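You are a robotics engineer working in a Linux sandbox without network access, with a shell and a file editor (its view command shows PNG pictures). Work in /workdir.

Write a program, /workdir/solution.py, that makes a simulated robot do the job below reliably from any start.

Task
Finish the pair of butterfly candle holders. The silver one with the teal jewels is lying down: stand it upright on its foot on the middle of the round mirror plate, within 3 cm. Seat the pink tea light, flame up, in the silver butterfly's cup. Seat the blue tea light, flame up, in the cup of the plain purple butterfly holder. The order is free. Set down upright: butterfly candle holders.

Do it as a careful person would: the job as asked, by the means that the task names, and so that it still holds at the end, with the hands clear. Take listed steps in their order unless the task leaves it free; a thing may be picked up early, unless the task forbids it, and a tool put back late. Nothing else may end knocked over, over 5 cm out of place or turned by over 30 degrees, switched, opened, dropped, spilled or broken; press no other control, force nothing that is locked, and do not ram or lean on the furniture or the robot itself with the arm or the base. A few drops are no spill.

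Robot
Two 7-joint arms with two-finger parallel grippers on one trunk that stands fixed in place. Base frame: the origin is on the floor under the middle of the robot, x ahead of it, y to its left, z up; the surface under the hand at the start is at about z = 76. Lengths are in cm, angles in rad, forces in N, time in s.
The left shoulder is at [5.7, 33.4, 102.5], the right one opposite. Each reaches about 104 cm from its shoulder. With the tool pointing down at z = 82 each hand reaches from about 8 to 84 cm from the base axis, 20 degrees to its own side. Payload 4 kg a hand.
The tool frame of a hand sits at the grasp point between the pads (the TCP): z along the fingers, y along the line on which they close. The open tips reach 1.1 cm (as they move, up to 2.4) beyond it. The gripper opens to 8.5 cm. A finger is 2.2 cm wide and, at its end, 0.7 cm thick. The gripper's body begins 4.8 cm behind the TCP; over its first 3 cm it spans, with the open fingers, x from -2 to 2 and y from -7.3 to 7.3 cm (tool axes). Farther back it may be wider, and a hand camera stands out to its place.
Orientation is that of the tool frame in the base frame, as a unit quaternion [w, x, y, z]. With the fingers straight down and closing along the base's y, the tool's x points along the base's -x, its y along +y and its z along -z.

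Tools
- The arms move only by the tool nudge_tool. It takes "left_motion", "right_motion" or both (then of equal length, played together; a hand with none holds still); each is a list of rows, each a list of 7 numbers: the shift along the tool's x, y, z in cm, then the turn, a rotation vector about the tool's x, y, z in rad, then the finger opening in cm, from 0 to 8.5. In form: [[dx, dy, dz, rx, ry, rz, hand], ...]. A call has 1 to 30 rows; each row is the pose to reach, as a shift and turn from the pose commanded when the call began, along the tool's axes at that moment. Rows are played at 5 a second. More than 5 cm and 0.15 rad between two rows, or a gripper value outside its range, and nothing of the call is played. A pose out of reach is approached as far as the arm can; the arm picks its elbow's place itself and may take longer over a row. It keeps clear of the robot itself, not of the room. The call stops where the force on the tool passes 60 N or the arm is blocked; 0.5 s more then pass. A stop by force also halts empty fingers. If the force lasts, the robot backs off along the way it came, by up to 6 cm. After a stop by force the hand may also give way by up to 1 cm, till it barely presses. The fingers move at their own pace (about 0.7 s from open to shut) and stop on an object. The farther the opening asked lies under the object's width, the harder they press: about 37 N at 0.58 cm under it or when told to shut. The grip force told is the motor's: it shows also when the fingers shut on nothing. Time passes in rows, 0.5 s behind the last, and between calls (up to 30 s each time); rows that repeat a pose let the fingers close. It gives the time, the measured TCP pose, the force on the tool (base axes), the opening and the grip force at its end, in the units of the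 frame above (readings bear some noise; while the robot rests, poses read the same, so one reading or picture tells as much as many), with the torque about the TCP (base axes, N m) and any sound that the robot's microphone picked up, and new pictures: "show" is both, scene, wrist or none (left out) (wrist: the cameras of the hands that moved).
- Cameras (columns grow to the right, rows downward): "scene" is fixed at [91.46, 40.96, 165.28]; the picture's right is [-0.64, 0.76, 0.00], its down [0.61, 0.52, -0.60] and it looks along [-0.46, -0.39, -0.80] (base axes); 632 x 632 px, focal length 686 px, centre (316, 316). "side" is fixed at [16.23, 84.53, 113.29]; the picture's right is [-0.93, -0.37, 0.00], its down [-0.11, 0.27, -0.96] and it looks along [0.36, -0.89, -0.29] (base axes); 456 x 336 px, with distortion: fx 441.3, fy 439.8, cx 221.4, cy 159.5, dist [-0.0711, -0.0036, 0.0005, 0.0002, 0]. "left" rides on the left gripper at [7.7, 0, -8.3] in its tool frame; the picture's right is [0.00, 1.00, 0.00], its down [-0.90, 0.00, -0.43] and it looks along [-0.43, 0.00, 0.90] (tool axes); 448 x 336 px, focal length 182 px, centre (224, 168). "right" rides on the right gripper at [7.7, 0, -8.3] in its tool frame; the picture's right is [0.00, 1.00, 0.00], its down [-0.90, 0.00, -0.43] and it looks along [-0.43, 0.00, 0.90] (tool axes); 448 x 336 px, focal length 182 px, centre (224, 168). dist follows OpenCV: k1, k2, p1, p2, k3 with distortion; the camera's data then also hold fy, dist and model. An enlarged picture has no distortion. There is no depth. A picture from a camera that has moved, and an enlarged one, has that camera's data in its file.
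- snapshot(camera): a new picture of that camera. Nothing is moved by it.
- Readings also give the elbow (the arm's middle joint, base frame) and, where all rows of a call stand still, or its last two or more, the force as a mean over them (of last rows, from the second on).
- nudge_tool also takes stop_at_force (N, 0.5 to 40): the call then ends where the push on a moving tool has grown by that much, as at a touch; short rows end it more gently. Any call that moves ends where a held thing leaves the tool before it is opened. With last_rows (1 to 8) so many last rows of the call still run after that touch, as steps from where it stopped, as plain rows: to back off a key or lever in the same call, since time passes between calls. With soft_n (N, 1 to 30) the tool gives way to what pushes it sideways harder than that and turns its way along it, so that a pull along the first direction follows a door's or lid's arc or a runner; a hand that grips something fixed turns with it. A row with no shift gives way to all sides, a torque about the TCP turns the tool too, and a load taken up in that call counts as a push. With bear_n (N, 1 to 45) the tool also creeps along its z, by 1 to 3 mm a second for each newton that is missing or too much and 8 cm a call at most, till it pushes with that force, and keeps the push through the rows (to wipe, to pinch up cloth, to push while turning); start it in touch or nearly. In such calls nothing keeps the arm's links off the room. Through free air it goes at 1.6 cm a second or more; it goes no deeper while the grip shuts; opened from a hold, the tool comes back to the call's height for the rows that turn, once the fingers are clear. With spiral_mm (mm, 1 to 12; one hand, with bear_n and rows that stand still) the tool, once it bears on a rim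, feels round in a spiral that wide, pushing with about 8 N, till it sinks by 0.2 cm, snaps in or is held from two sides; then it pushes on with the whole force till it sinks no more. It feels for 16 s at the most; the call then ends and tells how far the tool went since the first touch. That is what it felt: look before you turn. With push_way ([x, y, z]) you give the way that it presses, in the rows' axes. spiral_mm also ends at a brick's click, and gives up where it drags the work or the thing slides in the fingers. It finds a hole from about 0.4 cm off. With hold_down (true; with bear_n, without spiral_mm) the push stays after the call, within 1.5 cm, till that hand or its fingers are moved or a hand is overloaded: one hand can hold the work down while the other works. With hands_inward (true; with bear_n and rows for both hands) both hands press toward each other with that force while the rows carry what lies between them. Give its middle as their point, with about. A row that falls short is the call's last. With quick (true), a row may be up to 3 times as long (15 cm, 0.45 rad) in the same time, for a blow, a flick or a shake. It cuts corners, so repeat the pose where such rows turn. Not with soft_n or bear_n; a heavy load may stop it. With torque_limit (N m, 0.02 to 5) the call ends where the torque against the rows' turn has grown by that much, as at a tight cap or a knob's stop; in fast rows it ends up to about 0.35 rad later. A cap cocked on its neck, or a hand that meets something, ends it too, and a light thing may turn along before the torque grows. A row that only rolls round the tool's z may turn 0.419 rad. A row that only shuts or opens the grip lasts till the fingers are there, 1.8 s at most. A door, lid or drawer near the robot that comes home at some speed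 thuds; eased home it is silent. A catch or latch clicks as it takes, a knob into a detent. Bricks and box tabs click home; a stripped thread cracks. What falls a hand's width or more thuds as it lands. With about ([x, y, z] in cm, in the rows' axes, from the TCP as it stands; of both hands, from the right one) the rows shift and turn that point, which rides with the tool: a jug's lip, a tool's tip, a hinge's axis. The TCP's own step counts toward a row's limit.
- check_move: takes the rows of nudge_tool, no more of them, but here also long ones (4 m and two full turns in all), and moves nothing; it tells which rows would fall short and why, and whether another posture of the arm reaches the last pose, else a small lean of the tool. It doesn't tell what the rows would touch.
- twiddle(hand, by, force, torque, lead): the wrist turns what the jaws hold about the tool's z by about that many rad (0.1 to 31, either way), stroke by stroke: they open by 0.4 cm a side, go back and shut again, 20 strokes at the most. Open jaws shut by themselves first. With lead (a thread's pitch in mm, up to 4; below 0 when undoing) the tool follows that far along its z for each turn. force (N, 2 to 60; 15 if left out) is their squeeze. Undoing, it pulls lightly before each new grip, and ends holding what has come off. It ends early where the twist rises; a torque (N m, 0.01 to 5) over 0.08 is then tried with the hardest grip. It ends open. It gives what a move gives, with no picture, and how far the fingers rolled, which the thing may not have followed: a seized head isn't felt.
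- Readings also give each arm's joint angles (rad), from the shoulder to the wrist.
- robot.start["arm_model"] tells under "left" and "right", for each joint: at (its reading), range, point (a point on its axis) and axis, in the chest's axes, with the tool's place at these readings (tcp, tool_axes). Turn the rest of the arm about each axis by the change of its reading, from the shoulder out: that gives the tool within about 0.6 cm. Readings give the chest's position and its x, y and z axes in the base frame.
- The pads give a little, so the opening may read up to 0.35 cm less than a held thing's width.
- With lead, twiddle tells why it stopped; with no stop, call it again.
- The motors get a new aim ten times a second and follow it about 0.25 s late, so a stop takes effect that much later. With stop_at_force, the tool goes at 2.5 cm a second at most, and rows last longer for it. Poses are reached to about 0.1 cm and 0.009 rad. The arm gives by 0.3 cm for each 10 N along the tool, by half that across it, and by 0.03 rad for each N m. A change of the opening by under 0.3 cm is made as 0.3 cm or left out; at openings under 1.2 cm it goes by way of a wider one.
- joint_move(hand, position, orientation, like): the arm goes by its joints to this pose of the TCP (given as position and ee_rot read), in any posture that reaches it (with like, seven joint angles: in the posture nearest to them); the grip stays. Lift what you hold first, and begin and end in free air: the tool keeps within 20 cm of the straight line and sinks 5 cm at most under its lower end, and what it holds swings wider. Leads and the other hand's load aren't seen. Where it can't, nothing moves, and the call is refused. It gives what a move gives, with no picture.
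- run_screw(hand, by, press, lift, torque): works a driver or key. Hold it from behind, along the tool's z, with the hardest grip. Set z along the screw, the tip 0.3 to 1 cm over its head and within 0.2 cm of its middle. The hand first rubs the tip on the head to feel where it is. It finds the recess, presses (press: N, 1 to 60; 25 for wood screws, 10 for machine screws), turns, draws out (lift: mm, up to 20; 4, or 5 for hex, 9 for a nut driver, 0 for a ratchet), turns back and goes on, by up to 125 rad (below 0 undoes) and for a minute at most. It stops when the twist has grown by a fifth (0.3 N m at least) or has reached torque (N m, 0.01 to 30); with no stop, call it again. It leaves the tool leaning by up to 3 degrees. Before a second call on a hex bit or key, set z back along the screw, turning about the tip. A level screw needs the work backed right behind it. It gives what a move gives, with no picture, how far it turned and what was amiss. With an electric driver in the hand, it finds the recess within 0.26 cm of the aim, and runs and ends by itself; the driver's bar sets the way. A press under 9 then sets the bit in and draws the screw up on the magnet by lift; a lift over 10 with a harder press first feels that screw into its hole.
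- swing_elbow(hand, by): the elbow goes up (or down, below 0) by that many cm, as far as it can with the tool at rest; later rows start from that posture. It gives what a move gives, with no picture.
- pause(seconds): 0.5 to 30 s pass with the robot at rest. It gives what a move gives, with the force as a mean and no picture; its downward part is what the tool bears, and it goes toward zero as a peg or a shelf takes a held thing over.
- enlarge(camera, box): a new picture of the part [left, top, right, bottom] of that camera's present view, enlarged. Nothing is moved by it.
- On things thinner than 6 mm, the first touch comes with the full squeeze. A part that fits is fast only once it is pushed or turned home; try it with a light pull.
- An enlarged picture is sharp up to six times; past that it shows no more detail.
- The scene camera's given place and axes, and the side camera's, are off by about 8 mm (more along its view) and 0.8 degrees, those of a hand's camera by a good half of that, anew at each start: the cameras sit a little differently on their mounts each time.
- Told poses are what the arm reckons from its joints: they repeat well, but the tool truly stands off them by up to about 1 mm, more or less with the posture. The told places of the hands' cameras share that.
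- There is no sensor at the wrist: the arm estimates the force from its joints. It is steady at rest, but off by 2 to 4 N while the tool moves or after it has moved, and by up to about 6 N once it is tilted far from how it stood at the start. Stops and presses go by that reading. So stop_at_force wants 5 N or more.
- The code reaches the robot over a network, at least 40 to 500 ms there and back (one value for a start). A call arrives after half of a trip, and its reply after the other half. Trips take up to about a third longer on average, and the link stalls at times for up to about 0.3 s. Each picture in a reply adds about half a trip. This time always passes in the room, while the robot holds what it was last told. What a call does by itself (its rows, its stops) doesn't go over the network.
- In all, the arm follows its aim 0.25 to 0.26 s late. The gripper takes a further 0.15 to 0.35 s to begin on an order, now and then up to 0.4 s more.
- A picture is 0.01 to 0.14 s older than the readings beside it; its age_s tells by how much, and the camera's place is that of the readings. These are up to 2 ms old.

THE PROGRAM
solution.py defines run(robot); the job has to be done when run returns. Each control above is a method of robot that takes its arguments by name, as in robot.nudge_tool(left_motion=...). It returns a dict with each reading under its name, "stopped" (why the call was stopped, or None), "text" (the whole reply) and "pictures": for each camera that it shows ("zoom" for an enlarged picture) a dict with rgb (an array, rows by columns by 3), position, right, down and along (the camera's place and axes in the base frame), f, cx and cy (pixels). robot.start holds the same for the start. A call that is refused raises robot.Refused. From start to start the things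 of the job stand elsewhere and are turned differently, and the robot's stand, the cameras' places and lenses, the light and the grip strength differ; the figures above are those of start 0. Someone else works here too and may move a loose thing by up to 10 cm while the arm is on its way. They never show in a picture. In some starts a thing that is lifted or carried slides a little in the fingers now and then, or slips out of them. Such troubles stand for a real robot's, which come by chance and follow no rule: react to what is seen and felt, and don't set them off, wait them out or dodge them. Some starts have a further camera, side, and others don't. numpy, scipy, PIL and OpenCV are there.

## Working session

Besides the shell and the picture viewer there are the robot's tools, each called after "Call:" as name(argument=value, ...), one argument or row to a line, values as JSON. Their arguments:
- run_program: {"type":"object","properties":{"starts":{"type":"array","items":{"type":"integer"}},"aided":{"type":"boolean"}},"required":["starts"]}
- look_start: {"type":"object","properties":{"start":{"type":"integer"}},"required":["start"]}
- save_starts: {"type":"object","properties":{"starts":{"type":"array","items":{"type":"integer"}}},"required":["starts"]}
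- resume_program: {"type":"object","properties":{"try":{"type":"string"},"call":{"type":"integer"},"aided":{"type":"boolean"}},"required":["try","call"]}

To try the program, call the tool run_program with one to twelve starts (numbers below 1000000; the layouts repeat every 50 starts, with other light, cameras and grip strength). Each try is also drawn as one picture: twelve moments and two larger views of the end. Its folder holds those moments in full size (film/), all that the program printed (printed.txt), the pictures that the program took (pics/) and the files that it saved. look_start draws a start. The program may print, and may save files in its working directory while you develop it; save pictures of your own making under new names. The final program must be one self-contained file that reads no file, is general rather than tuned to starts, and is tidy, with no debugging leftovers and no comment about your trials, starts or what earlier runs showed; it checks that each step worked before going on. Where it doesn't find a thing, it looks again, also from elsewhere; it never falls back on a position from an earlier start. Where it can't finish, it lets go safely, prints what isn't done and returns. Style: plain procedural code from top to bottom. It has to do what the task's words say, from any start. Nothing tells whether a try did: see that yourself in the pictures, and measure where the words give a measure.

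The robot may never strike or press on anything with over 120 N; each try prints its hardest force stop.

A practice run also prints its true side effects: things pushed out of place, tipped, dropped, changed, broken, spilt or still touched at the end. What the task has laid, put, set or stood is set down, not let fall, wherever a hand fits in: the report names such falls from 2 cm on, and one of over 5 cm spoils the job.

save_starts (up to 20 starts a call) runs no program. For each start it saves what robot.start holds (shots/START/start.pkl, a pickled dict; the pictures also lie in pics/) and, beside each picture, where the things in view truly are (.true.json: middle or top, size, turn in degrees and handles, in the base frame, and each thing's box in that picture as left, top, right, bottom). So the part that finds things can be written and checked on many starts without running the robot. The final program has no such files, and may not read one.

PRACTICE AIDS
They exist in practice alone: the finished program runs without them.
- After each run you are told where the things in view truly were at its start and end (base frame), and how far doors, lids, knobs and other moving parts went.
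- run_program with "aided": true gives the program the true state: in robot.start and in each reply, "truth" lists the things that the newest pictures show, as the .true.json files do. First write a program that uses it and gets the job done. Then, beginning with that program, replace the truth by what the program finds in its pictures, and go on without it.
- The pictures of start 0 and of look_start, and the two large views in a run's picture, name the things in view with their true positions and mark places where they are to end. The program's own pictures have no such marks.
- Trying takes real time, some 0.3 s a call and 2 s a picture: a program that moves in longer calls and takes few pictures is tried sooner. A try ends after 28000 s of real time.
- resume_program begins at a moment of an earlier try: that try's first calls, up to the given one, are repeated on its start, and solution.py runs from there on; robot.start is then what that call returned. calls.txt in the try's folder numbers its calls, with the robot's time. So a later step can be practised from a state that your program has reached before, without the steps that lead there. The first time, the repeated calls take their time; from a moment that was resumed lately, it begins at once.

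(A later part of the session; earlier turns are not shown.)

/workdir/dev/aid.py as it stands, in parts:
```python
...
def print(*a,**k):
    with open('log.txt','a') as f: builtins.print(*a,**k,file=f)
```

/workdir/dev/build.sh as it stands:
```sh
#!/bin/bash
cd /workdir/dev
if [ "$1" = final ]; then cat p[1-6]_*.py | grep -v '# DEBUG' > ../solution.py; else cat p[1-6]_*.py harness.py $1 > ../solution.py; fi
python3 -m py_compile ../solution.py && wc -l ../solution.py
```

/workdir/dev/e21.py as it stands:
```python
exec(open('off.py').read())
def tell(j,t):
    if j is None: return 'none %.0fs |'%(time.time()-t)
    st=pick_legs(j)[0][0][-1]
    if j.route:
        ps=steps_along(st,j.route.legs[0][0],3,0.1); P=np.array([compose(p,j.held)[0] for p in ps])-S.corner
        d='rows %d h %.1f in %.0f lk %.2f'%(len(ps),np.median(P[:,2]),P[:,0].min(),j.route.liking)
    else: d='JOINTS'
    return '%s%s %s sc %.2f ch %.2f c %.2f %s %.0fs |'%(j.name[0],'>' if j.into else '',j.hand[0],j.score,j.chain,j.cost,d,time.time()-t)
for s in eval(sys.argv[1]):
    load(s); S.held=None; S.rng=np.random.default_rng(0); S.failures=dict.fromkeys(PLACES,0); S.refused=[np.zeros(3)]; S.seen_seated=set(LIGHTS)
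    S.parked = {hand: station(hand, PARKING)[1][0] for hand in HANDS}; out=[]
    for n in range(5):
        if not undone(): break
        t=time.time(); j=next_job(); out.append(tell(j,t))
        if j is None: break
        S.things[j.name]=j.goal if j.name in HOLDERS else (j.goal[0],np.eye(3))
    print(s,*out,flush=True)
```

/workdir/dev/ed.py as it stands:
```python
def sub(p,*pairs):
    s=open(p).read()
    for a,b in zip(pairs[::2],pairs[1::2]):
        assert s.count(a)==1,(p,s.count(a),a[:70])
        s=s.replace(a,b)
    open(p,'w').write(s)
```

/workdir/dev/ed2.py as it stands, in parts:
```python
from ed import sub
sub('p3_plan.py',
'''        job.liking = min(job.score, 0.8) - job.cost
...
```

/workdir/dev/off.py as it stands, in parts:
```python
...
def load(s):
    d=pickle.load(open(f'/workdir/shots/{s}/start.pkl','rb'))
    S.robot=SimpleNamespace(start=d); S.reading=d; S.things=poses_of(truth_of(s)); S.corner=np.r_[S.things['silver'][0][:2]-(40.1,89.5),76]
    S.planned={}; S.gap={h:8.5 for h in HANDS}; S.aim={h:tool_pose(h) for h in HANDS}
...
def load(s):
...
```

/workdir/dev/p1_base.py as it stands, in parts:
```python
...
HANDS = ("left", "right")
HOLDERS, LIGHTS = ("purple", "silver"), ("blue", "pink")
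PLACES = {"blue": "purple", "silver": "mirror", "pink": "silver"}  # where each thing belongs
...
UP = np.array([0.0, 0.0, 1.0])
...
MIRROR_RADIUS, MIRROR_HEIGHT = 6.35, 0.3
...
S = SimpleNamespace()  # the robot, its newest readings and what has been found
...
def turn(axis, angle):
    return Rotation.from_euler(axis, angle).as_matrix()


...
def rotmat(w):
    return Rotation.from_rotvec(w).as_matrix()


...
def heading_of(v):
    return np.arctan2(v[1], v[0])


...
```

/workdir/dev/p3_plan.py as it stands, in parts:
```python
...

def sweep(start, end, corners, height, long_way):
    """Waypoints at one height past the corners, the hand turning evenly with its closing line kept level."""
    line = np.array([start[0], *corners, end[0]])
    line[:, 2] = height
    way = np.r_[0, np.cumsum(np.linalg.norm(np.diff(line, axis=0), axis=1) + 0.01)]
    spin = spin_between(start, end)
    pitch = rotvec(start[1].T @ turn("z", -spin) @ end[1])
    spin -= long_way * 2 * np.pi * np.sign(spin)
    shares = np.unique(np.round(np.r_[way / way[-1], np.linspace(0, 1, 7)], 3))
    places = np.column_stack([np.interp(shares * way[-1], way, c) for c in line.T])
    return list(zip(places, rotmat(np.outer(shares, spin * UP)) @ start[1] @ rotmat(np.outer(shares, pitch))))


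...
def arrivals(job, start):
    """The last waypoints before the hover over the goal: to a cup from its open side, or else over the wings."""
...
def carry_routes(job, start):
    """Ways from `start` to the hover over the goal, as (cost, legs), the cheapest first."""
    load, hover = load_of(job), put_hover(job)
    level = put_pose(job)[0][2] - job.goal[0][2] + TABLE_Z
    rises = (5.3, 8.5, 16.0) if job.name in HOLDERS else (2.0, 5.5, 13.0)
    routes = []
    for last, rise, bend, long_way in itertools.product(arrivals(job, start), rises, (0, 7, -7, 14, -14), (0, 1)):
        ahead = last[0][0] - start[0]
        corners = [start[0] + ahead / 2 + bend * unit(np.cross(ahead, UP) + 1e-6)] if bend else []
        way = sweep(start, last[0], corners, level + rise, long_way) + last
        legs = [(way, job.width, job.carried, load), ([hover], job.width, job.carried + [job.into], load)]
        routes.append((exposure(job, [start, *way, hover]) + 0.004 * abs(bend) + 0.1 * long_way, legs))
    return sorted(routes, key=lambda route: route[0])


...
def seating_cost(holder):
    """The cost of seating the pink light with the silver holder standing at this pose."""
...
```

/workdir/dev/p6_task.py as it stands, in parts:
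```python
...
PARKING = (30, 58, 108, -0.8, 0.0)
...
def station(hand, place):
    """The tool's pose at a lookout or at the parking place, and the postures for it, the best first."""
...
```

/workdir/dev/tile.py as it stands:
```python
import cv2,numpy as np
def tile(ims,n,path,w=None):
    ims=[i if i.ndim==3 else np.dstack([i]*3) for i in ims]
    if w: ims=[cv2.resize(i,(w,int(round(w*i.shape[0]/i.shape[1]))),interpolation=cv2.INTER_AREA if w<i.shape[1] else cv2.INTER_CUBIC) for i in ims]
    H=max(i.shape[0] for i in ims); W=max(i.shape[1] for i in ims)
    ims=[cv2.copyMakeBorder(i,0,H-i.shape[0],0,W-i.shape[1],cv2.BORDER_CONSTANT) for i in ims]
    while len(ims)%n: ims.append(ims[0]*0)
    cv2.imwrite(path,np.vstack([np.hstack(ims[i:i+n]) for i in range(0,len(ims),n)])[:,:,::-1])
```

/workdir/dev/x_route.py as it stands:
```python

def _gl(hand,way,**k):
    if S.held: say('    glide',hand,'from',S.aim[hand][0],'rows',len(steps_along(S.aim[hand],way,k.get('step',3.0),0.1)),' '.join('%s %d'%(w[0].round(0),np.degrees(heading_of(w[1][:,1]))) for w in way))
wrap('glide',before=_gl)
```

```bash
cd /workdir/dev; python3 - <<'E'
from ed import sub
sub('p3_plan.py',
'''def sweep(start, end, corners, height, long_way):
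    """Waypoints at one height past the corners, the hand turning evenly with its closing line kept level."""
''','''def sweep(start, end, corners, height, long_way, late):
    """Waypoints at one height past the corners, the hand turning (evenly or mostly late) with its closing line level."""
''',
'''    return list(zip(places, rotmat(np.outer(shares, spin * UP)) @ start[1] @ rotmat(np.outer(shares, pitch))))
''','''    turned = shares ** 2 if late else shares
    return list(zip(places, rotmat(np.outer(turned, spin * UP)) @ start[1] @ rotmat(np.outer(turned, pitch))))
''',
'''    routes = []
    for last, rise, bend, long_way in itertools.product(arrivals(job, start), rises, (0, 7, -7, 14, -14), (0, 1)):
''','''    turnings = [(False, False), (True, False)] + [(False, True)] * (job.name in HOLDERS)
    routes = []
    for last, rise, bend, (long_way, late) in itertools.product(arrivals(job, start), rises, (0, 7, -7, 14, -14), turnings):
''',
'corners, level + rise, long_way) + last','corners, level + rise, long_way, late) + last',
'+ 0.004 * abs(bend) + 0.1 * long_way, legs))','+ 0.004 * abs(bend) + 0.1 * long_way + 0.02 * late, legs))')
E
ls ../shots | tr '\n' ' '
(timeout 570 python3 e21.py "[9,13,45,0,2,5,10,1,3,4,6,7,8,11,12,14,15,16]" > o1.txt 2>&1 &) ; timeout 570 python3 e21.py "range(20,38)" > o2.txt 2>&1; sleep 3; cat o1.txt o2.txt
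```

```text
0 1 10 11 12 13 14 15 16 17 18 19 2 20 21 22 23 24 25 26 27 28 29 3 30 31 32 33 3302 34 35 36 37 38 39 4 40 41 42 43 44 45 46 47 48 49 5 6 7 8 9 9 b> l sc 1.00 ch 1.00 c 0.00 rows 27 h 2.0 in 10 lk -0.36 3s | s r sc 0.81 ch 0.81 c 0.14 rows 31 h 5.4 in 14 lk -0.52 4s | p> l sc 0.93 ch 0.40 c 0.30 rows 22 h 2.0 in 15 lk -0.80 15s |
13 b l sc 1.00 ch 1.00 c 0.03 rows 8 h 2.0 in 8 lk -0.09 20s | b> r sc 1.00 ch 0.72 c 0.45 rows 21 h 2.0 in 9 lk -0.21 3s | s r sc 0.81 ch 0.81 c 0.17 rows 29 h 5.4 in 20 lk -0.43 4s | p> r sc 1.00 ch 1.00 c 0.00 rows 15 h 8.0 in 17 lk -0.44 3s |
45 b> r sc 1.00 ch 1.00 c 0.00 rows 33 h 5.5 in 3 lk -2.45 4s | s r sc 0.81 ch 0.62 c 0.17 rows 28 h 5.5 in 19 lk -0.42 5s | p> r sc 0.20 ch 0.50 c 0.00 rows 25 h 13.0 in 23 lk -0.77 6s |
0 b> l sc 1.00 ch 1.00 c 0.00 rows 27 h 2.0 in 7 lk -0.30 3s | s r sc 0.81 ch 0.81 c 1.01 rows 26 h 5.3 in 14 lk -0.37 4s | p> r sc 1.00 ch 0.93 c 0.00 rows 19 h 13.0 in 3 lk -2.07 7s |
2 b> r sc 0.93 ch 0.48 c 0.00 rows 34 h 2.0 in 9 lk -0.96 4s | s r sc 0.81 ch 0.81 c 0.26 rows 26 h 5.3 in 7 lk -0.46 4s | p> r sc 1.00 ch 1.00 c 0.00 rows 21 h 2.0 in 15 lk -0.27 4s |
5 b l sc 1.00 ch 1.00 c 0.10 rows 20 h 2.0 in 13 lk -0.12 18s | b> r sc 1.00 ch 0.67 c 0.00 rows 15 h 2.0 in 13 lk -0.22 4s | s r sc 0.81 ch 0.81 c 0.21 rows 32 h 5.3 in 13 lk -0.45 4s | p> r sc 1.00 ch 0.68 c 0.00 rows 15 h 2.0 in 6 lk -0.22 4s |
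10 b l sc 1.00 ch 1.00 c 0.00 rows 14 h 2.0 in 17 lk -0.08 18s | b> r sc 1.00 ch 0.64 c 0.00 rows 22 h 2.0 in 7 lk -0.85 4s | s r sc 0.81 ch 0.81 c 0.24 rows 26 h 5.3 in 11 lk -0.41 4s | p> l sc 1.00 ch 0.59 c 0.00 rows 21 h 2.0 in 12 lk -0.25 3s |
1 b l sc 1.00 ch 0.69 c 0.00 rows 20 h 2.0 in 20 lk -0.12 18s | b> r sc 0.50 ch 0.50 c 0.00 rows 15 h 8.0 in 20 lk -0.43 23s | s r sc 0.80 ch 0.80 c 0.16 rows 26 h 5.3 in 10 lk -0.45 5s | p> l sc 1.00 ch 0.66 c 0.00 rows 15 h 2.0 in 15 lk -0.17 3s |
3 b l sc 1.00 ch 0.90 c 0.05 rows 20 h 2.0 in 8 lk -0.22 18s | b> r sc 1.00 ch 0.78 c 0.00 rows 22 h 2.0 in 9 lk -0.64 5s | s r sc 0.81 ch 0.81 c 0.22 rows 32 h 5.3 in 13 lk -0.54 5s | p> l sc 1.00 ch 1.00 c 0.00 rows 15 h 2.0 in 4 lk -0.24 3s |
20 b> r sc 0.93 ch 0.91 c 0.00 rows 34 h 2.0 in 4 lk -1.06 2s | s r sc 0.81 ch 0.81 c 0.27 rows 32 h 5.3 in 15 lk -0.43 4s | p> r sc 1.00 ch 0.69 c 0.00 rows 21 h 2.0 in 3 lk -0.31 4s |
21 s r sc 0.81 ch 0.81 c 0.25 rows 32 h 5.3 in 14 lk -0.44 6s | p> l sc 1.00 ch 0.84 c 0.00 rows 19 h 2.0 in 4 lk -0.28 4s | none 0s |
22 b> l sc 1.00 ch 1.00 c 0.00 rows 21 h 2.0 in 4 lk -0.34 4s | s r sc 0.81 ch 0.81 c 0.14 rows 26 h 5.3 in 18 lk -0.39 4s | p> l sc 1.00 ch 0.75 c 0.00 rows 15 h 2.0 in 21 lk -0.14 3s |
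23 b> l sc 1.00 ch 1.00 c 0.00 rows 27 h 2.0 in 13 lk -0.26 3s | s r sc 0.81 ch 0.68 c 0.20 rows 26 h 5.3 in 7 lk -0.48 4s | p> r sc 1.00 ch 0.94 c 0.00 rows 15 h 2.0 in 15 lk -0.20 4s |
24 b> l sc 1.00 ch 0.93 c 0.00 rows 27 h 2.0 in 9 lk -0.30 3s | s r sc 0.81 ch 0.81 c 0.17 rows 26 h 5.3 in 18 lk -0.38 6s | p> l sc 1.00 ch 0.59 c 0.00 rows 14 h 5.5 in 20 lk -0.19 4s |
25 b> r sc 1.00 ch 0.85 c 0.00 rows 27 h 2.0 in 6 lk -0.32 3s | s r sc 0.81 ch 0.81 c 0.38 rows 32 h 5.3 in 7 lk -0.59 5s | p> l sc 1.00 ch 0.95 c 0.00 rows 9 h 2.0 in 2 lk -0.56 5s |
26 b> r sc 1.00 ch 1.00 c 0.00 rows 21 h 2.0 in 15 lk -0.18 3s | s r sc 0.81 ch 0.81 c 0.13 rows 26 h 5.3 in 8 lk -0.48 4s | p> r sc 1.00 ch 0.58 c 0.00 rows 9 h 2.0 in 15 lk -0.14 3s |
27 b l sc 1.00 ch 1.00 c 0.05 rows 14 h 2.0 in 9 lk -0.11 18s | b> r sc 1.00 ch 0.61 c 0.00 rows 15 h 2.0 in 9 lk -0.21 4s | s r sc 0.81 ch 0.81 c 0.16 rows 29 h 5.4 in 14 lk -0.53 5s | p> l sc 1.00 ch 0.71 c 0.00 rows 20 h 5.5 in 15 lk -0.34 4s |
28 b> r sc 1.00 ch 1.00 c 0.00 rows 27 h 5.5 in 6 lk -0.92 9s | s r sc 0.81 ch 0.75 c 0.14 rows 26 h 5.3 in 8 lk -0.46 4s | p> l sc 1.00 ch 0.81 c 0.00 rows 9 h 2.0 in 15 lk -0.14 4s |
29 b l sc 1.00 ch 1.00 c 0.05 rows 14 h 2.0 in 9 lk -0.15 20s | b> r sc 1.00 ch 1.00 c 0.00 rows 15 h 2.0 in 9 lk -0.23 3s | s r sc 0.81 ch 0.81 c 0.18 rows 26 h 5.3 in 12 lk -0.40 4s | p> r sc 1.00 ch 0.94 c 0.00 rows 21 h 2.0 in 16 lk -0.24 2s |
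30 b> r sc 1.00 ch 1.00 c 0.00 rows 21 h 5.5 in 11 lk -0.67 6s | s r sc 0.81 ch 0.81 c 0.44 rows 32 h 5.3 in 10 lk -0.48 4s | p> l sc 1.00 ch 0.86 c 0.00 rows 21 h 2.0 in 2 lk -0.57 5s |
31 b> r sc 0.52 ch 0.87 c 0.00 rows 34 h 2.0 in 12 lk -0.73 2s | s r sc 0.81 ch 0.81 c 0.18 rows 29 h 5.4 in 12 lk -0.52 4s | p> l sc 1.00 ch 0.54 c 0.30 rows 15 h 2.0 in 17 lk -0.20 7s |
32 b> r sc 1.00 ch 1.00 c 0.00 rows 21 h 2.0 in 16 lk -0.17 3s | s r sc 0.81 ch 0.81 c 0.18 rows 26 h 5.3 in 8 lk -0.48 4s | p> l sc 1.00 ch 0.55 c 0.00 rows 15 h 2.0 in 16 lk -0.19 3s |
33 s r sc 0.81 ch 0.54 c 0.14 rows 26 h 5.3 in 15 lk -0.42 4s | p> l sc 1.00 ch 0.62 c 0.00 rows 15 h 2.0 in 17 lk -0.14 3s | none 0s |
34 b> r sc 1.00 ch 1.00 c 0.00 rows 27 h 2.0 in 11 lk -0.32 2s | s r sc 0.81 ch 0.81 c 0.18 rows 26 h 5.3 in 13 lk -0.40 4s | p> l sc 1.00 ch 0.60 c 0.00 rows 21 h 2.0 in 20 lk -0.18 3s |
35 b> r sc 1.00 ch 1.00 c 0.00 rows 21 h 5.5 in 16 lk -0.56 5s | s r sc 0.81 ch 0.81 c 0.21 rows 26 h 5.3 in 13 lk -0.42 4s | p> r sc 1.00 ch 0.82 c 0.00 rows 15 h 2.0 in 9 lk -0.21 4s |
36 b> r sc 0.74 ch 0.74 c 0.45 rows 19 h 2.0 in 18 lk -0.16 3s | s r sc 0.81 ch 0.81 c 0.26 rows 32 h 5.3 in 12 lk -0.49 4s | p> l sc 1.00 ch 0.79 c 0.00 rows 15 h 2.0 in 4 lk -0.28 4s |
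37 b> r sc 1.00 ch 1.00 c 0.00 rows 21 h 2.0 in 10 lk -0.28 4s | s r sc 0.81 ch 0.81 c 0.20 rows 26 h 5.3 in 13 lk -0.42 4s | p> r sc 1.00 ch 0.75 c 0.00 rows 25 h 2.0 in 14 lk -0.25 3s |
```

```bash
cd /workdir/dev; cat o1.txt | tail -n +10; cat > e24.py <<'E'
exec(open('off.py').read())
for s in eval(sys.argv[1]):
    load(s); S.held=None; S.rng=np.random.default_rng(0); S.failures=dict.fromkeys(PLACES,0); S.refused=[np.zeros(3)]; S.seen_seated=set(LIGHTS)
    S.parked = {hand: station(hand, PARKING)[1][0] for hand in HANDS}; out=[]
    print(s,S.corner,{k:(v[0][:2].round(1).tolist(),round(np.degrees(heading_of(v[1][:,1])))) for k,v in S.things.items()})
    print([(y,round(float(seating_cost((S.things["mirror"][0] + MIRROR_HEIGHT * UP, turn("z", np.radians(y))))),2)) for y in range(0,360,15)])
E
python3 e24.py "[0,45]"
```

```text
0 [ 39.96 -74.77  76.  ] {'silver': ([80.1, 14.7], 64), 'purple': ([50.5, -27.3], 82), 'mirror': ([54.2, -11.4], -169), 'pink': ([42.7, -3.3], -155), 'blue': ([47.4, 38.6], -88)}
[(0, 0.26), (15, 0.24), (30, 0.24), (45, 0.23), (60, 0.23), (75, 0.23), (90, 0.24), (105, 0.25), (120, 0.31), (135, 0.39), (150, 1.02), (165, 1.01), (180, 1.01), (195, 1.01), (210, 1.0), (225, 1.0), (240, 1.01), (255, 1.01), (270, 1.01), (285, 0.51), (300, 0.7), (315, 1.01), (330, 0.28), (345, 0.28)]
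45 [ 44.96 -79.77  76.  ] {'silver': ([85.1, 9.7], 64), 'purple': ([50.3, -46.6], -116), 'mirror': ([63.8, -7.1], 13), 'pink': ([67.8, 4.4], -4), 'blue': ([48.3, 28.5], -27)}
[(0, 0.07), (15, 0.08), (30, 0.08), (45, 0.08), (60, 0.09), (75, 1.02), (90, 1.02), (105, 0.36), (120, 0.37), (135, 0.37), (150, 0.36), (165, 0.36), (180, 0.28), (195, 0.26), (210, 0.17), (225, 0.25), (240, 1.02), (255, 1.02), (270, 0.14), (285, 0.63), (300, 0.69), (315, 0.26), (330, 0.07), (345, 0.08)]
```

```bash
cd /workdir/dev; (timeout 570 python3 e21.py "[4,6,7,8,11,12,14,15,16,17,18,19]" > o1.txt 2>&1 &) ; timeout 570 python3 e21.py "[38,39,40,41,42,43,44,46,47,48,49]" > o2.txt 2>&1; sleep 60; cat o1.txt o2.txt; ./build.sh x_route.py
```

```text
4 b l sc 1.00 ch 1.00 c 0.10 rows 14 h 2.0 in 7 lk -0.15 29s | b> r sc 1.00 ch 0.75 c 0.00 rows 27 h 5.5 in 6 lk -1.29 9s | s r sc 0.81 ch 0.81 c 0.17 rows 26 h 5.3 in 9 lk -0.47 6s | p> r sc 1.00 ch 0.75 c 0.00 rows 15 h 2.0 in 13 lk -0.18 5s |
6 b> r sc 0.70 ch 0.46 c 0.00 rows 26 h 5.5 in 11 lk -0.78 5s | s r sc 0.76 ch 0.76 c 0.17 rows 32 h 5.3 in 20 lk -0.39 9s | p> l sc 0.99 ch 0.97 c 0.00 rows 21 h 2.0 in 18 lk -0.18 5s |
7 b> l sc 1.00 ch 0.73 c 0.00 rows 21 h 5.5 in 8 lk -0.72 9s | s r sc 0.81 ch 0.81 c 0.22 rows 34 h 5.4 in 16 lk -0.57 7s | p> l sc 0.78 ch 0.59 c 0.00 rows 15 h 2.0 in 7 lk -0.22 7s |
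8 b> r sc 1.00 ch 0.68 c 0.00 rows 21 h 2.0 in 7 lk -0.28 5s | s r sc 0.81 ch 0.81 c 0.37 rows 26 h 5.3 in 8 lk -0.49 6s | p> l sc 0.91 ch 0.61 c 0.00 rows 21 h 2.0 in 2 lk -0.47 7s |
11 b> r sc 1.00 ch 1.00 c 0.00 rows 15 h 2.0 in 5 lk -0.26 5s | s r sc 0.81 ch 0.81 c 0.23 rows 29 h 5.4 in 8 lk -0.61 6s | p> l sc 1.00 ch 0.97 c 0.00 rows 21 h 2.0 in 8 lk -0.26 4s |
12 b> r sc 1.00 ch 0.44 c 0.00 rows 20 h 5.5 in 13 lk -0.66 11s | s r sc 0.81 ch 0.81 c 0.25 rows 26 h 5.3 in 9 lk -0.44 6s | p> r sc 1.00 ch 0.37 c 0.00 rows 21 h 2.0 in 13 lk -0.67 5s |
14 b> l sc 1.00 ch 0.69 c 0.00 rows 27 h 2.0 in 4 lk -0.77 6s | s r sc 0.81 ch 0.81 c 0.19 rows 32 h 5.3 in 12 lk -0.46 7s | p> l sc 1.00 ch 0.55 c 0.00 rows 15 h 2.0 in 7 lk -0.19 6s |
15 b> r sc 1.00 ch 1.00 c 0.00 rows 21 h 2.0 in 5 lk -0.28 3s | s r sc 0.81 ch 0.81 c 0.16 rows 26 h 5.3 in 14 lk -0.41 5s | p> l sc 1.00 ch 0.68 c 0.00 rows 15 h 2.0 in 17 lk -0.16 4s |
16 b> r sc 1.00 ch 0.48 c 0.00 rows 27 h 2.0 in 14 lk -0.42 5s | s r sc 0.81 ch 0.81 c 0.15 rows 26 h 5.3 in 7 lk -0.50 4s | p> l sc 1.00 ch 0.63 c 0.00 rows 9 h 2.0 in 15 lk -0.15 3s |
17 b l sc 1.00 ch 1.00 c 0.10 rows 14 h 2.0 in 7 lk -0.14 19s | b> r sc 1.00 ch 1.00 c 0.00 rows 21 h 2.0 in 9 lk -0.27 3s | s r sc 0.81 ch 0.81 c 0.18 rows 26 h 5.3 in 16 lk -0.40 5s | p> r sc 0.99 ch 0.81 c 0.00 rows 13 h 13.0 in 17 lk -0.41 4s |
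18 b> r sc 1.00 ch 1.00 c 0.00 rows 27 h 2.0 in 14 lk -0.23 3s | s r sc 0.81 ch 0.81 c 0.24 rows 32 h 5.3 in 19 lk -0.40 4s | p> r sc 1.00 ch 0.56 c 0.00 rows 22 h 2.0 in 6 lk -0.56 3s |
19 b l sc 1.00 ch 1.00 c 0.10 rows 14 h 2.0 in 6 lk -0.14 18s | b> r sc 0.73 ch 0.73 c 0.00 rows 21 h 2.0 in 21 lk -0.15 3s | s r sc 0.81 ch 0.81 c 0.20 rows 32 h 5.3 in 17 lk -0.41 4s | p> r sc 1.00 ch 0.61 c 0.00 rows 27 h 2.0 in 9 lk -0.25 4s |
|
7 b> l sc 1.00 ch 0.73 c 0.00 rows 21 h 5.5 in 8 lk -0.72 10s | s r sc 0.81 ch 0.81 c 0.22 rows 34 h 5.4 in 16 lk -0.57 8s | p> l sc 0.78 ch 0.59 c 0.00 rows 15 h 2.0 in 7 lk -0.22 7s |
8 b> r sc 1.00 ch 0.68 c 0.00 rows 21 h 2.0 in 7 lk -0.28 5s | s r sc 0.81 ch 0.81 c 0.37 rows 26 h 5.3 in 8 lk -0.49 7s | p> l sc 0.91 ch 0.61 c 0.00 rows 21 h 2.0 in 2 lk -0.47 8s |
11 b> r sc 1.00 ch 1.00 c 0.00 rows 15 h 2.0 in 5 lk -0.26 6s | s r sc 0.81 ch 0.81 c 0.23 rows 29 h 5.4 in 8 lk -0.61 7s | p> l sc 1.00 ch 0.97 c 0.00 rows 21 h 2.0 in 8 lk -0.26 5s |
12 b> r sc 1.00 ch 0.44 c 0.00 rows 20 h 5.5 in 13 lk -0.66 13s | s r sc 0.81 ch 0.81 c 0.25 rows 26 h 5.3 in 9 lk -0.44 7s | p> r sc 1.00 ch 0.37 c 0.00 rows 21 h 2.0 in 13 lk -0.67 6s |
14 b> l sc 1.00 ch 0.69 c 0.00 rows 27 h 2.0 in 4 lk -0.77 6s | s r sc 0.81 ch 0.81 c 0.19 rows 32 h 5.3 in 12 lk -0.46 8s | p> l sc 1.00 ch 0.55 c 0.00 rows 15 h 2.0 in 7 lk -0.19 6s |
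15 b> r sc 1.00 ch 1.00 c 0.00 rows 21 h 2.0 in 5 lk -0.28 5s | s r sc 0.81 ch 0.81 c 0.16 rows 26 h 5.3 in 14 lk -0.41 7s | p> l sc 1.00 ch 0.68 c 0.00 rows 15 h 2.0 in 17 lk -0.16 6s |
16 b> r sc 1.00 ch 0.48 c 0.00 rows 27 h 2.0 in 14 lk -0.42 8s | s r sc 0.81 ch 0.81 c 0.15 rows 26 h 5.3 in 7 lk -0.50 7s | p> l sc 1.00 ch 0.63 c 0.00 rows 9 h 2.0 in 15 lk -0.15 5s |
38 b> l sc 1.00 ch 0.90 c 0.00 rows 28 h 2.0 in 6 lk -0.95 6s | s l sc 0.74 ch 0.70 c 0.27 rows 26 h 5.3 in 6 lk -0.47 7s | p> l sc 0.82 ch 0.59 c 0.00 rows 19 h 2.0 in 9 lk -0.27 5s |
39 b> r sc 1.00 ch 1.00 c 0.00 rows 20 h 5.5 in 4 lk -0.71 9s | s r sc 0.81 ch 0.81 c 0.11 rows 26 h 5.3 in 10 lk -0.42 7s | p> l sc 0.93 ch 1.00 c 0.00 rows 9 h 2.0 in 12 lk -0.11 5s |
40 b> r sc 1.00 ch 1.00 c 0.00 rows 27 h 2.0 in 15 lk -0.26 6s | s r sc 0.81 ch 0.81 c 0.24 rows 26 h 5.3 in 9 lk -0.43 7s | p> l sc 1.00 ch 1.00 c 0.00 rows 15 h 2.0 in 7 lk -0.25 7s |
41 b> r sc 1.00 ch 0.91 c 0.00 rows 27 h 2.0 in 2 lk -0.76 7s | s r sc 0.81 ch 0.81 c 0.19 rows 26 h 5.3 in 13 lk -0.40 8s | p> l sc 1.00 ch 0.55 c 0.00 rows 14 h 5.5 in 20 lk -0.20 7s |
42 b> r sc 0.88 ch 0.56 c 0.00 rows 33 h 2.0 in 18 lk -0.27 4s | s r sc 0.81 ch 0.81 c 0.12 rows 32 h 5.3 in 9 lk -0.50 7s | p> l sc 0.92 ch 0.95 c 0.00 rows 9 h 2.0 in 16 lk -0.12 5s |
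43 b> r sc 1.00 ch 0.90 c 0.00 rows 28 h 2.0 in 3 lk -1.10 8s | s r sc 0.81 ch 0.81 c 0.14 rows 26 h 5.3 in 19 lk -0.38 7s | p> r sc 1.00 ch 0.58 c 0.00 rows 15 h 2.0 in 20 lk -0.14 6s |
44 s r sc 0.81 ch 0.81 c 0.18 rows 28 h 5.5 in 11 lk -0.51 8s | p> l sc 1.00 ch 0.95 c 0.00 rows 22 h 2.0 in 11 lk -0.59 14s | none 0s |
46 b l sc 1.00 ch 1.00 c 0.10 rows 14 h 2.0 in 10 lk -0.09 27s | b> r sc 1.00 ch 1.00 c 0.00 rows 15 h 2.0 in 15 lk -0.19 3s | s r sc 0.81 ch 0.81 c 0.22 rows 32 h 5.3 in 8 lk -0.54 4s | p> l sc 1.00 ch 0.98 c 0.00 rows 15 h 2.0 in 5 lk -0.28 4s |
47 b> r sc 1.00 ch 0.72 c 0.00 rows 33 h 5.5 in 17 lk -0.79 4s | s r sc 0.81 ch 0.81 c 0.21 rows 32 h 5.3 in 11 lk -0.47 4s | p> r sc 1.00 ch 0.85 c 0.00 rows 15 h 2.0 in 8 lk -0.22 4s |
48 b l sc 1.00 ch 1.00 c 0.05 rows 14 h 2.0 in 21 lk -0.05 19s | b> r sc 0.46 ch 0.46 c 0.60 rows 15 h 2.0 in 21 lk -0.12 3s | s r sc 0.81 ch 0.81 c 0.29 rows 26 h 5.3 in 9 lk -0.46 4s | p> l sc 1.00 ch 0.57 c 0.00 rows 21 h 2.0 in 5 lk -0.31 3s |
49 b> l sc 1.00 ch 1.00 c 0.00 rows 27 h 2.0 in 17 lk -0.23 3s | s r sc 0.81 ch 0.81 c 0.16 rows 32 h 5.3 in 18 lk -0.43 4s | p> l sc 1.00 ch 0.84 c 0.00 rows 15 h 2.0 in 8 lk -0.17 4s |
1664 ../solution.py
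```

Call:
run_program(
  starts=[10410,20045,20109,20220,20330,20438],
)

```text
start 10410: the program ran to its end; ended at 348 s after 187 calls; force stops 0; side effects: none; picture: runs/035_start10410/film.png
truly, at the start (base frame, cm): jewelled butterfly candle holder middle [77.9, 5.3, 77.8], turned 154.0 degrees; mirror candle plate top [51.0, -3.4, 76.3], turned 137.0 degrees; pink battery tea light middle [51.5, 30.3, 77.8], turned 140.0 degrees; tea light cup top [80.1, 9.7, 79.0], turned 154.0 degrees; blue battery tea light middle [58.4, 40.0, 77.8], turned 42.0 degrees; plain holder cup top [46.5, -34.3, 76.4], turned 134.0 degrees; plain butterfly candle holder middle [47.2, -33.8, 81.4], turned 126.0 degrees; mirror candle plate middle [51.0, -3.4, 76.1], turned 137.0 degrees; hot glue stick middle [71.9, -34.0, 87.3], turned 10.0 degrees; glue gun switch middle [73.9, -33.6, 89.3], slid to 0.0 (shut 0.0, open 0.7); hot glue stick middle [71.7, -17.3, 76.5], turned 123.0 degrees; hot glue stick middle [72.7, -16.6, 76.5], turned 128.0 degrees; glue gun trigger middle [75.8, -33.3, 83.8], slid to -0.0 (shut 0.0, open 0.8); cordless glue gun middle [77.6, -33.0, 82.5], turned 10.0 degrees; seven-stone rhinestone strip middle [69.0, 34.1, 76.1], turned -86.0 degrees; tweezers leg middle [72.0, 23.3, 76.4], turned to -0.0 degrees (shut 0.0, open 4.0)
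truly, at the end (base frame, cm): jewelled butterfly candle holder middle [51.0, -3.3, 81.7], turned -135.0 degrees; mirror candle plate top [51.0, -3.4, 76.3], turned 137.0 degrees; pink battery tea light middle [51.5, -4.0, 78.5], turned 123.0 degrees; tea light cup top [51.5, -3.9, 76.7], turned -135.0 degrees; blue battery tea light middle [46.4, -34.3, 78.2], turned 47.0 degrees; plain holder cup top [46.5, -34.3, 76.4], turned 134.0 degrees; lamp arm middle [87.9, -41.1, 117.2], turned to 0.0 degrees (shut -60.0, open 60.0); glue gun switch middle [73.9, -33.6, 89.3], slid to 0.0 (shut 0.0, open 0.7); hot glue stick middle [71.9, -34.0, 87.3], turned 10.0 degrees; plain butterfly candle holder middle [47.2, -33.8, 81.4], turned 126.0 degrees
truly, parts that move: glue gun switch slides from 0 (shut) to 7 (open) mm: 0 at the start, 0 to 0 on the way, 0 at the end; glue gun trigger slides from 0 (shut) to 8 (open) mm: -0 at the start, -0 to -0 on the way, -0 at the end; tweezers leg turns from 0 (shut) to 4 (open) degrees: -0 at the start, -0 to -0 on the way, -0 at the end; lamp arm turns from -60 (shut) to 60 (open) degrees: 0 at the start, 0 to 0 on the way, 0 at the end
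Done: the silver holder stands on the mirror and both tea lights are seated.

start 20045: the program ran to its end; ended at 272 s after 148 calls; force stops 0; side effects: none; picture: runs/035_start20045/film.png
truly, at the start (base frame, cm): jewelled butterfly candle holder middle [82.9, 5.3, 77.8], turned 154.0 degrees; mirror candle plate top [63.8, -7.1, 76.3], turned -77.0 degrees; pink battery tea light middle [67.8, 4.4, 77.8], turned -94.0 degrees; tea light cup top [85.1, 9.7, 79.0], turned 154.0 degrees; blue battery tea light middle [48.3, 28.5, 77.8], turned -117.0 degrees; plain holder cup top [49.9, -47.3, 76.4], turned 162.0 degrees; mirror candle plate middle [63.8, -7.1, 76.1], turned -77.0 degrees; plain butterfly candle holder middle [50.3, -46.6, 81.4], turned 154.0 degrees; hot glue stick middle [76.9, -34.0, 87.3], turned 10.0 degrees; glue gun switch middle [78.9, -33.6, 89.3], slid to 0.0 (shut 0.0, open 0.7)
truly, at the end (base frame, cm): jewelled butterfly candle holder middle [63.8, -7.3, 81.7], turned -150.0 degrees; mirror candle plate top [63.8, -7.1, 76.3], turned -77.0 degrees; pink battery tea light middle [64.2, -7.9, 78.5], turned -4.0 degrees; tea light cup top [64.2, -7.9, 76.7], turned -150.0 degrees; blue battery tea light middle [49.9, -47.4, 78.2], turned -113.0 degrees; plain holder cup top [49.9, -47.3, 76.4], turned 162.0 degrees; glue gun switch middle [78.9, -33.6, 89.3], slid to 0.0 (shut 0.0, open 0.7); hot glue stick middle [76.9, -34.0, 87.3], turned 10.0 degrees; lamp arm middle [92.9, -41.1, 117.2], turned to 0.0 degrees (shut -60.0, open 60.0)
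truly, parts that move: glue gun switch slides from 0 (shut) to 7 (open) mm: 0 at the start, 0 to 0 on the way, 0 at the end; glue gun trigger slides from 0 (shut) to 8 (open) mm: -0 at the start, -0 to -0 on the way, -0 at the end; lamp arm turns from -60 (shut) to 60 (open) degrees: 0 at the start, 0 to 0 on the way, 0 at the end; tweezers leg turns from 0 (shut) to 4 (open) degrees: -0 at the start, -0 to -0 on the way, -0 at the end
Done: the silver holder stands on the mirror and both tea lights are seated.

start 20109: the program ran to its end; ended at 336 s after 182 calls; force stops 0; side effects: none; picture: runs/035_start20109/film.png
truly, at the start (base frame, cm): jewelled butterfly candle holder middle [82.9, 5.3, 77.8], turned 154.0 degrees; mirror candle plate top [59.4, -2.6, 76.3], turned -38.0 degrees; pink battery tea light middle [66.1, 32.0, 77.8], turned -4.0 degrees; tea light cup top [85.1, 9.7, 79.0], turned 154.0 degrees; blue battery tea light middle [57.4, 41.2, 77.8], turned 114.0 degrees; plain holder cup top [50.4, -29.1, 76.4], turned 32.0 degrees; plain butterfly candle holder middle [50.7, -29.8, 81.4], turned 24.0 degrees; mirror candle plate middle [59.4, -2.6, 76.1], turned -38.0 degrees; seven-stone rhinestone strip middle [74.0, 34.1, 76.1], turned -86.0 degrees; seven-stone rhinestone strip middle [76.0, 34.3, 76.1], turned -86.0 degrees; seven-stone rhinestone strip middle [78.0, 34.4, 76.1], turned -86.0 degrees; tweezers leg middle [77.0, 23.3, 76.4], turned to -0.0 degrees (shut 0.0, open 4.0); tweezers middle [77.7, 22.9, 76.5], turned 7.0 degrees; wax gem picker middle [79.0, 26.5, 76.3], turned -4.0 degrees; spare rhinestone sheet middle [79.0, 34.5, 76.0], turned -86.0 degrees; hot glue stick middle [76.9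, -34.0, 87.3], turned 10.0 degrees
truly, at the end (base frame, cm): jewelled butterfly candle holder middle [59.4, -2.5, 81.7], turned -120.0 degrees; mirror candle plate top [59.4, -2.6, 76.3], turned -38.0 degrees; pink battery tea light middle [60.1, -3.0, 78.5], turned 3.0 degrees; tea light cup top [60.1, -2.9, 76.7], turned -120.0 degrees; blue battery tea light middle [50.4, -29.1, 78.2], turned 107.0 degrees; plain holder cup top [50.4, -29.1, 76.4], turned 32.0 degrees; glue gun switch middle [78.9, -33.6, 89.3], slid to 0.0 (shut 0.0, open 0.7); hot glue stick middle [76.9, -34.0, 87.3], turned 10.0 degrees; lamp arm middle [92.9, -41.1, 117.2], turned to 0.0 degrees (shut -60.0, open 60.0); plain butterfly candle holder middle [50.7, -29.8, 81.4], turned 24.0 degrees
truly, parts that move: tweezers leg turns from 0 (shut) to 4 (open) degrees: -0 at the start, -0 to -0 on the way, -0 at the end; glue gun switch slides from 0 (shut) to 7 (open) mm: 0 at the start, 0 to 0 on the way, 0 at the end; lamp arm turns from -60 (shut) to 60 (open) degrees: 0 at the start, 0 to 0 on the way, 0 at the end; glue gun trigger slides from 0 (shut) to 8 (open) mm: -0 at the start, -0 to -0 on the way, -0 at the end
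Setback: the pink tea light is not where it was
Done: the silver holder stands on the mirror and both tea lights are seated.

start 20220: the program ran to its end; ended at 323 s after 161 calls; force stops 0; side effects: none; picture: runs/035_start20220/film.png
truly, at the start (base frame, cm): jewelled butterfly candle holder middle [77.9, 0.3, 77.8], turned 154.0 degrees; mirror candle plate top [55.3, -12.2, 76.3], turned -80.0 degrees; pink battery tea light middle [43.4, 16.3, 77.8], turned 45.0 degrees; tea light cup top [80.1, 4.7, 79.0], turned 154.0 degrees; blue battery tea light middle [43.7, 35.8, 77.8], turned -161.0 degrees; plain holder cup top [48.9, -29.5, 76.4], turned 141.0 degrees; plain butterfly candle holder middle [49.5, -29.0, 81.4], turned 133.0 degrees; mirror candle plate middle [55.3, -12.2, 76.1], turned -80.0 degrees; hot glue stick middle [71.9, -39.0, 87.3], turned 10.0 degrees; hot glue stick middle [71.7, -22.3, 76.5], turned 123.0 degrees; seven-stone rhinestone strip middle [69.0, 29.2, 76.1], turned -86.0 degrees; hot glue stick middle [72.7, -21.6, 76.5], turned 128.0 degrees; tweezers leg middle [72.0, 18.4, 76.4], turned to -0.0 degrees (shut 0.0, open 4.0); tweezers middle [72.7, 17.9, 76.5], turned 7.0 degrees; seven-stone rhinestone strip middle [71.0, 29.3, 76.1], turned -86.0 degrees; wax gem picker middle [74.0, 21.5, 76.3], turned -4.0 degrees
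truly, at the end (base frame, cm): jewelled butterfly candle holder middle [55.5, -12.2, 81.7], turned -120.0 degrees; mirror candle plate top [55.3, -12.2, 76.3], turned -80.0 degrees; pink battery tea light middle [56.1, -12.6, 78.5], turned 105.0 degrees; tea light cup top [56.2, -12.6, 76.7], turned -120.0 degrees; blue battery tea light middle [48.9, -29.7, 78.2], turned -176.0 degrees; plain holder cup top [48.9, -29.6, 76.4], turned 141.0 degrees; lamp arm middle [87.9, -46.1, 117.2], turned to 0.0 degrees (shut -60.0, open 60.0); hot glue stick middle [71.9, -39.0, 87.3], turned 10.0 degrees; plain butterfly candle holder middle [49.5, -29.0, 81.4], turned 133.0 degrees
truly, parts that move: tweezers leg turns from 0 (shut) to 4 (open) degrees: -0 at the start, -0 to -0 on the way, -0 at the end; lamp arm turns from -60 (shut) to 60 (open) degrees: 0 at the start, 0 to 0 on the way, 0 at the end; glue gun trigger slides from 0 (shut) to 8 (open) mm: -0 at the start, -0 to -0 on the way, -0 at the end
Done: the silver holder stands on the mirror and both tea lights are seated.

start 20330: the program ran to its end; ended at 261 s after 151 calls; force stops 0; side effects: none; picture: runs/035_start20330/film.png
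truly, at the start (base frame, cm): jewelled butterfly candle holder middle [77.9, 5.3, 77.8], turned 154.0 degrees; mirror candle plate top [50.4, 0.6, 76.3], turned 21.0 degrees; pink battery tea light middle [41.7, 17.0, 77.8], turned -81.0 degrees; tea light cup top [80.1, 9.7, 79.0], turned 154.0 degrees; blue battery tea light middle [51.1, 18.9, 77.8], turned -84.0 degrees; plain holder cup top [57.3, -21.7, 76.4], turned -156.0 degrees; plain butterfly candle holder middle [57.1, -20.9, 81.4], turned -164.0 degrees; mirror candle plate middle [50.4, 0.6, 76.1], turned 21.0 degrees; seven-stone rhinestone strip middle [69.0, 34.1, 76.1], turned -86.0 degrees; tweezers leg middle [72.0, 23.3, 76.4], turned to -0.0 degrees (shut 0.0, open 4.0); tweezers middle [72.7, 22.9, 76.5], turned 7.0 degrees; seven-stone rhinestone strip middle [71.0, 34.3, 76.1], turned -86.0 degrees; wax gem picker middle [74.0, 26.5, 76.3], turned -4.0 degrees; seven-stone rhinestone strip middle [73.0, 34.4, 76.1], turned -86.0 degrees; spare rhinestone sheet middle [74.0, 34.5, 76.0], turned -86.0 degrees; seven-stone rhinestone strip middle [75.0, 34.6, 76.1], turned -86.0 degrees
truly, at the end (base frame, cm): jewelled butterfly candle holder middle [50.0, 1.1, 81.7], turned -120.0 degrees; mirror candle plate top [50.4, 0.6, 76.3], turned 21.0 degrees; pink battery tea light middle [50.7, 0.6, 78.5], turned -87.0 degrees; tea light cup top [50.7, 0.7, 76.7], turned -120.0 degrees; blue battery tea light middle [57.3, -21.7, 78.2], turned -98.0 degrees; plain holder cup top [57.3, -21.7, 76.4], turned -156.0 degrees; lamp arm middle [87.9, -41.1, 117.2], turned to 0.0 degrees (shut -60.0, open 60.0); glue gun switch middle [73.9, -33.6, 89.3], slid to 0.0 (shut 0.0, open 0.7); hot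 glue stick middle [71.9, -34.0, 87.3], turned 10.0 degrees; plain butterfly candle holder middle [57.1, -20.9, 81.4], turned -164.0 degrees
truly, parts that move: tweezers leg turns from 0 (shut) to 4 (open) degrees: -0 at the start, -0 to -0 on the way, -0 at the end; glue gun switch slides from 0 (shut) to 7 (open) mm: 0 at the start, 0 to 0 on the way, 0 at the end; glue gun trigger slides from 0 (shut) to 8 (open) mm: -0 at the start, -0 to -0 on the way, -0 at the end; lamp arm turns from -60 (shut) to 60 (open) degrees: 0 at the start, 0 to 0 on the way, 0 at the end
Done: the silver holder stands on the mirror and both tea lights are seated.

start 20438: the program ran to its end; ended at 403 s after 217 calls; force stops 0; side effects: none; picture: runs/035_start20438/film.png
truly, at the start (base frame, cm): jewelled butterfly candle holder middle [72.9, 10.3, 77.8], turned 154.0 degrees; mirror candle plate top [41.0, 12.9, 76.3], turned 115.0 degrees; pink battery tea light middle [44.1, 30.3, 77.8], turned 167.0 degrees; tea light cup top [75.1, 14.7, 79.0], turned 154.0 degrees; blue battery tea light middle [50.5, 41.4, 77.8], turned -16.0 degrees; plain holder cup top [41.3, -16.2, 76.4], turned 125.0 degrees; plain butterfly candle holder middle [42.0, -15.8, 81.4], turned 117.0 degrees; mirror candle plate middle [41.0, 12.9, 76.1], turned 115.0 degrees; seven-stone rhinestone strip middle [64.0, 39.1, 76.1], turned -86.0 degrees; seven-stone rhinestone strip middle [66.0, 39.3, 76.1], turned -86.0 degrees; seven-stone rhinestone strip middle [68.0, 39.4, 76.1], turned -86.0 degrees; spare rhinestone sheet middle [69.0, 39.5, 76.0], turned -86.0 degrees; gift card middle [65.5, 59.0, 76.0], turned -87.0 degrees; seven-stone rhinestone strip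 middle [70.0, 39.6, 76.1], turned -86.0 degrees; teaspoon middle [70.0, 48.0, 76.7], turned -2.0 degrees; seven-stone rhinestone strip middle [72.0, 39.7, 76.1], turned -86.0 degrees
truly, at the end (base frame, cm): jewelled butterfly candle holder middle [41.0, 12.9, 81.7], turned -165.0 degrees; mirror candle plate top [41.0, 12.9, 76.3], turned 115.0 degrees; pink battery tea light middle [41.3, 12.1, 78.5], turned -154.0 degrees; tea light cup top [41.2, 12.1, 76.7], turned -165.0 degrees; blue battery tea light middle [41.1, -16.3, 78.2], turned -30.0 degrees; plain holder cup top [41.1, -16.3, 76.4], turned 124.0 degrees; lamp arm middle [82.9, -36.1, 117.2], turned to 0.0 degrees (shut -60.0, open 60.0); glue gun switch middle [68.9, -28.6, 89.3], slid to 0.0 (shut 0.0, open 0.7); hot glue stick middle [66.9, -29.0, 87.3], turned 10.0 degrees; glue gun trigger middle [70.8, -28.3, 83.8], slid to -0.0 (shut 0.0, open 0.8); cordless glue gun middle [72.6, -28.0, 82.5], turned 10.0 degrees
truly, parts that move: glue gun switch slides from 0 (shut) to 7 (open) mm: 0 at the start, 0 to 0 on the way, 0 at the end; lamp arm turns from -60 (shut) to 60 (open) degrees: 0 at the start, 0 to 0 on the way, 0 at the end; tweezers leg turns from 0 (shut) to 4 (open) degrees: -0 at the start, -0 to -0 on the way, -0 at the end; glue gun trigger slides from 0 (shut) to 8 (open) mm: -0 at the start, -0 to -0 on the way, -0 at the end; kitchen scale tare button slides from 0 (shut) to 2 (open) mm: -0 at the start, -0 to -0 on the way, -0 at the end
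Setback: the left arm stopped: stopped in row 6 (left hand): the held thing left the tool; the commanded pose is now the measured one
Setback: the pink tea light is not where it was
Done: the silver holder stands on the mirror and both tea lights are seated.
```

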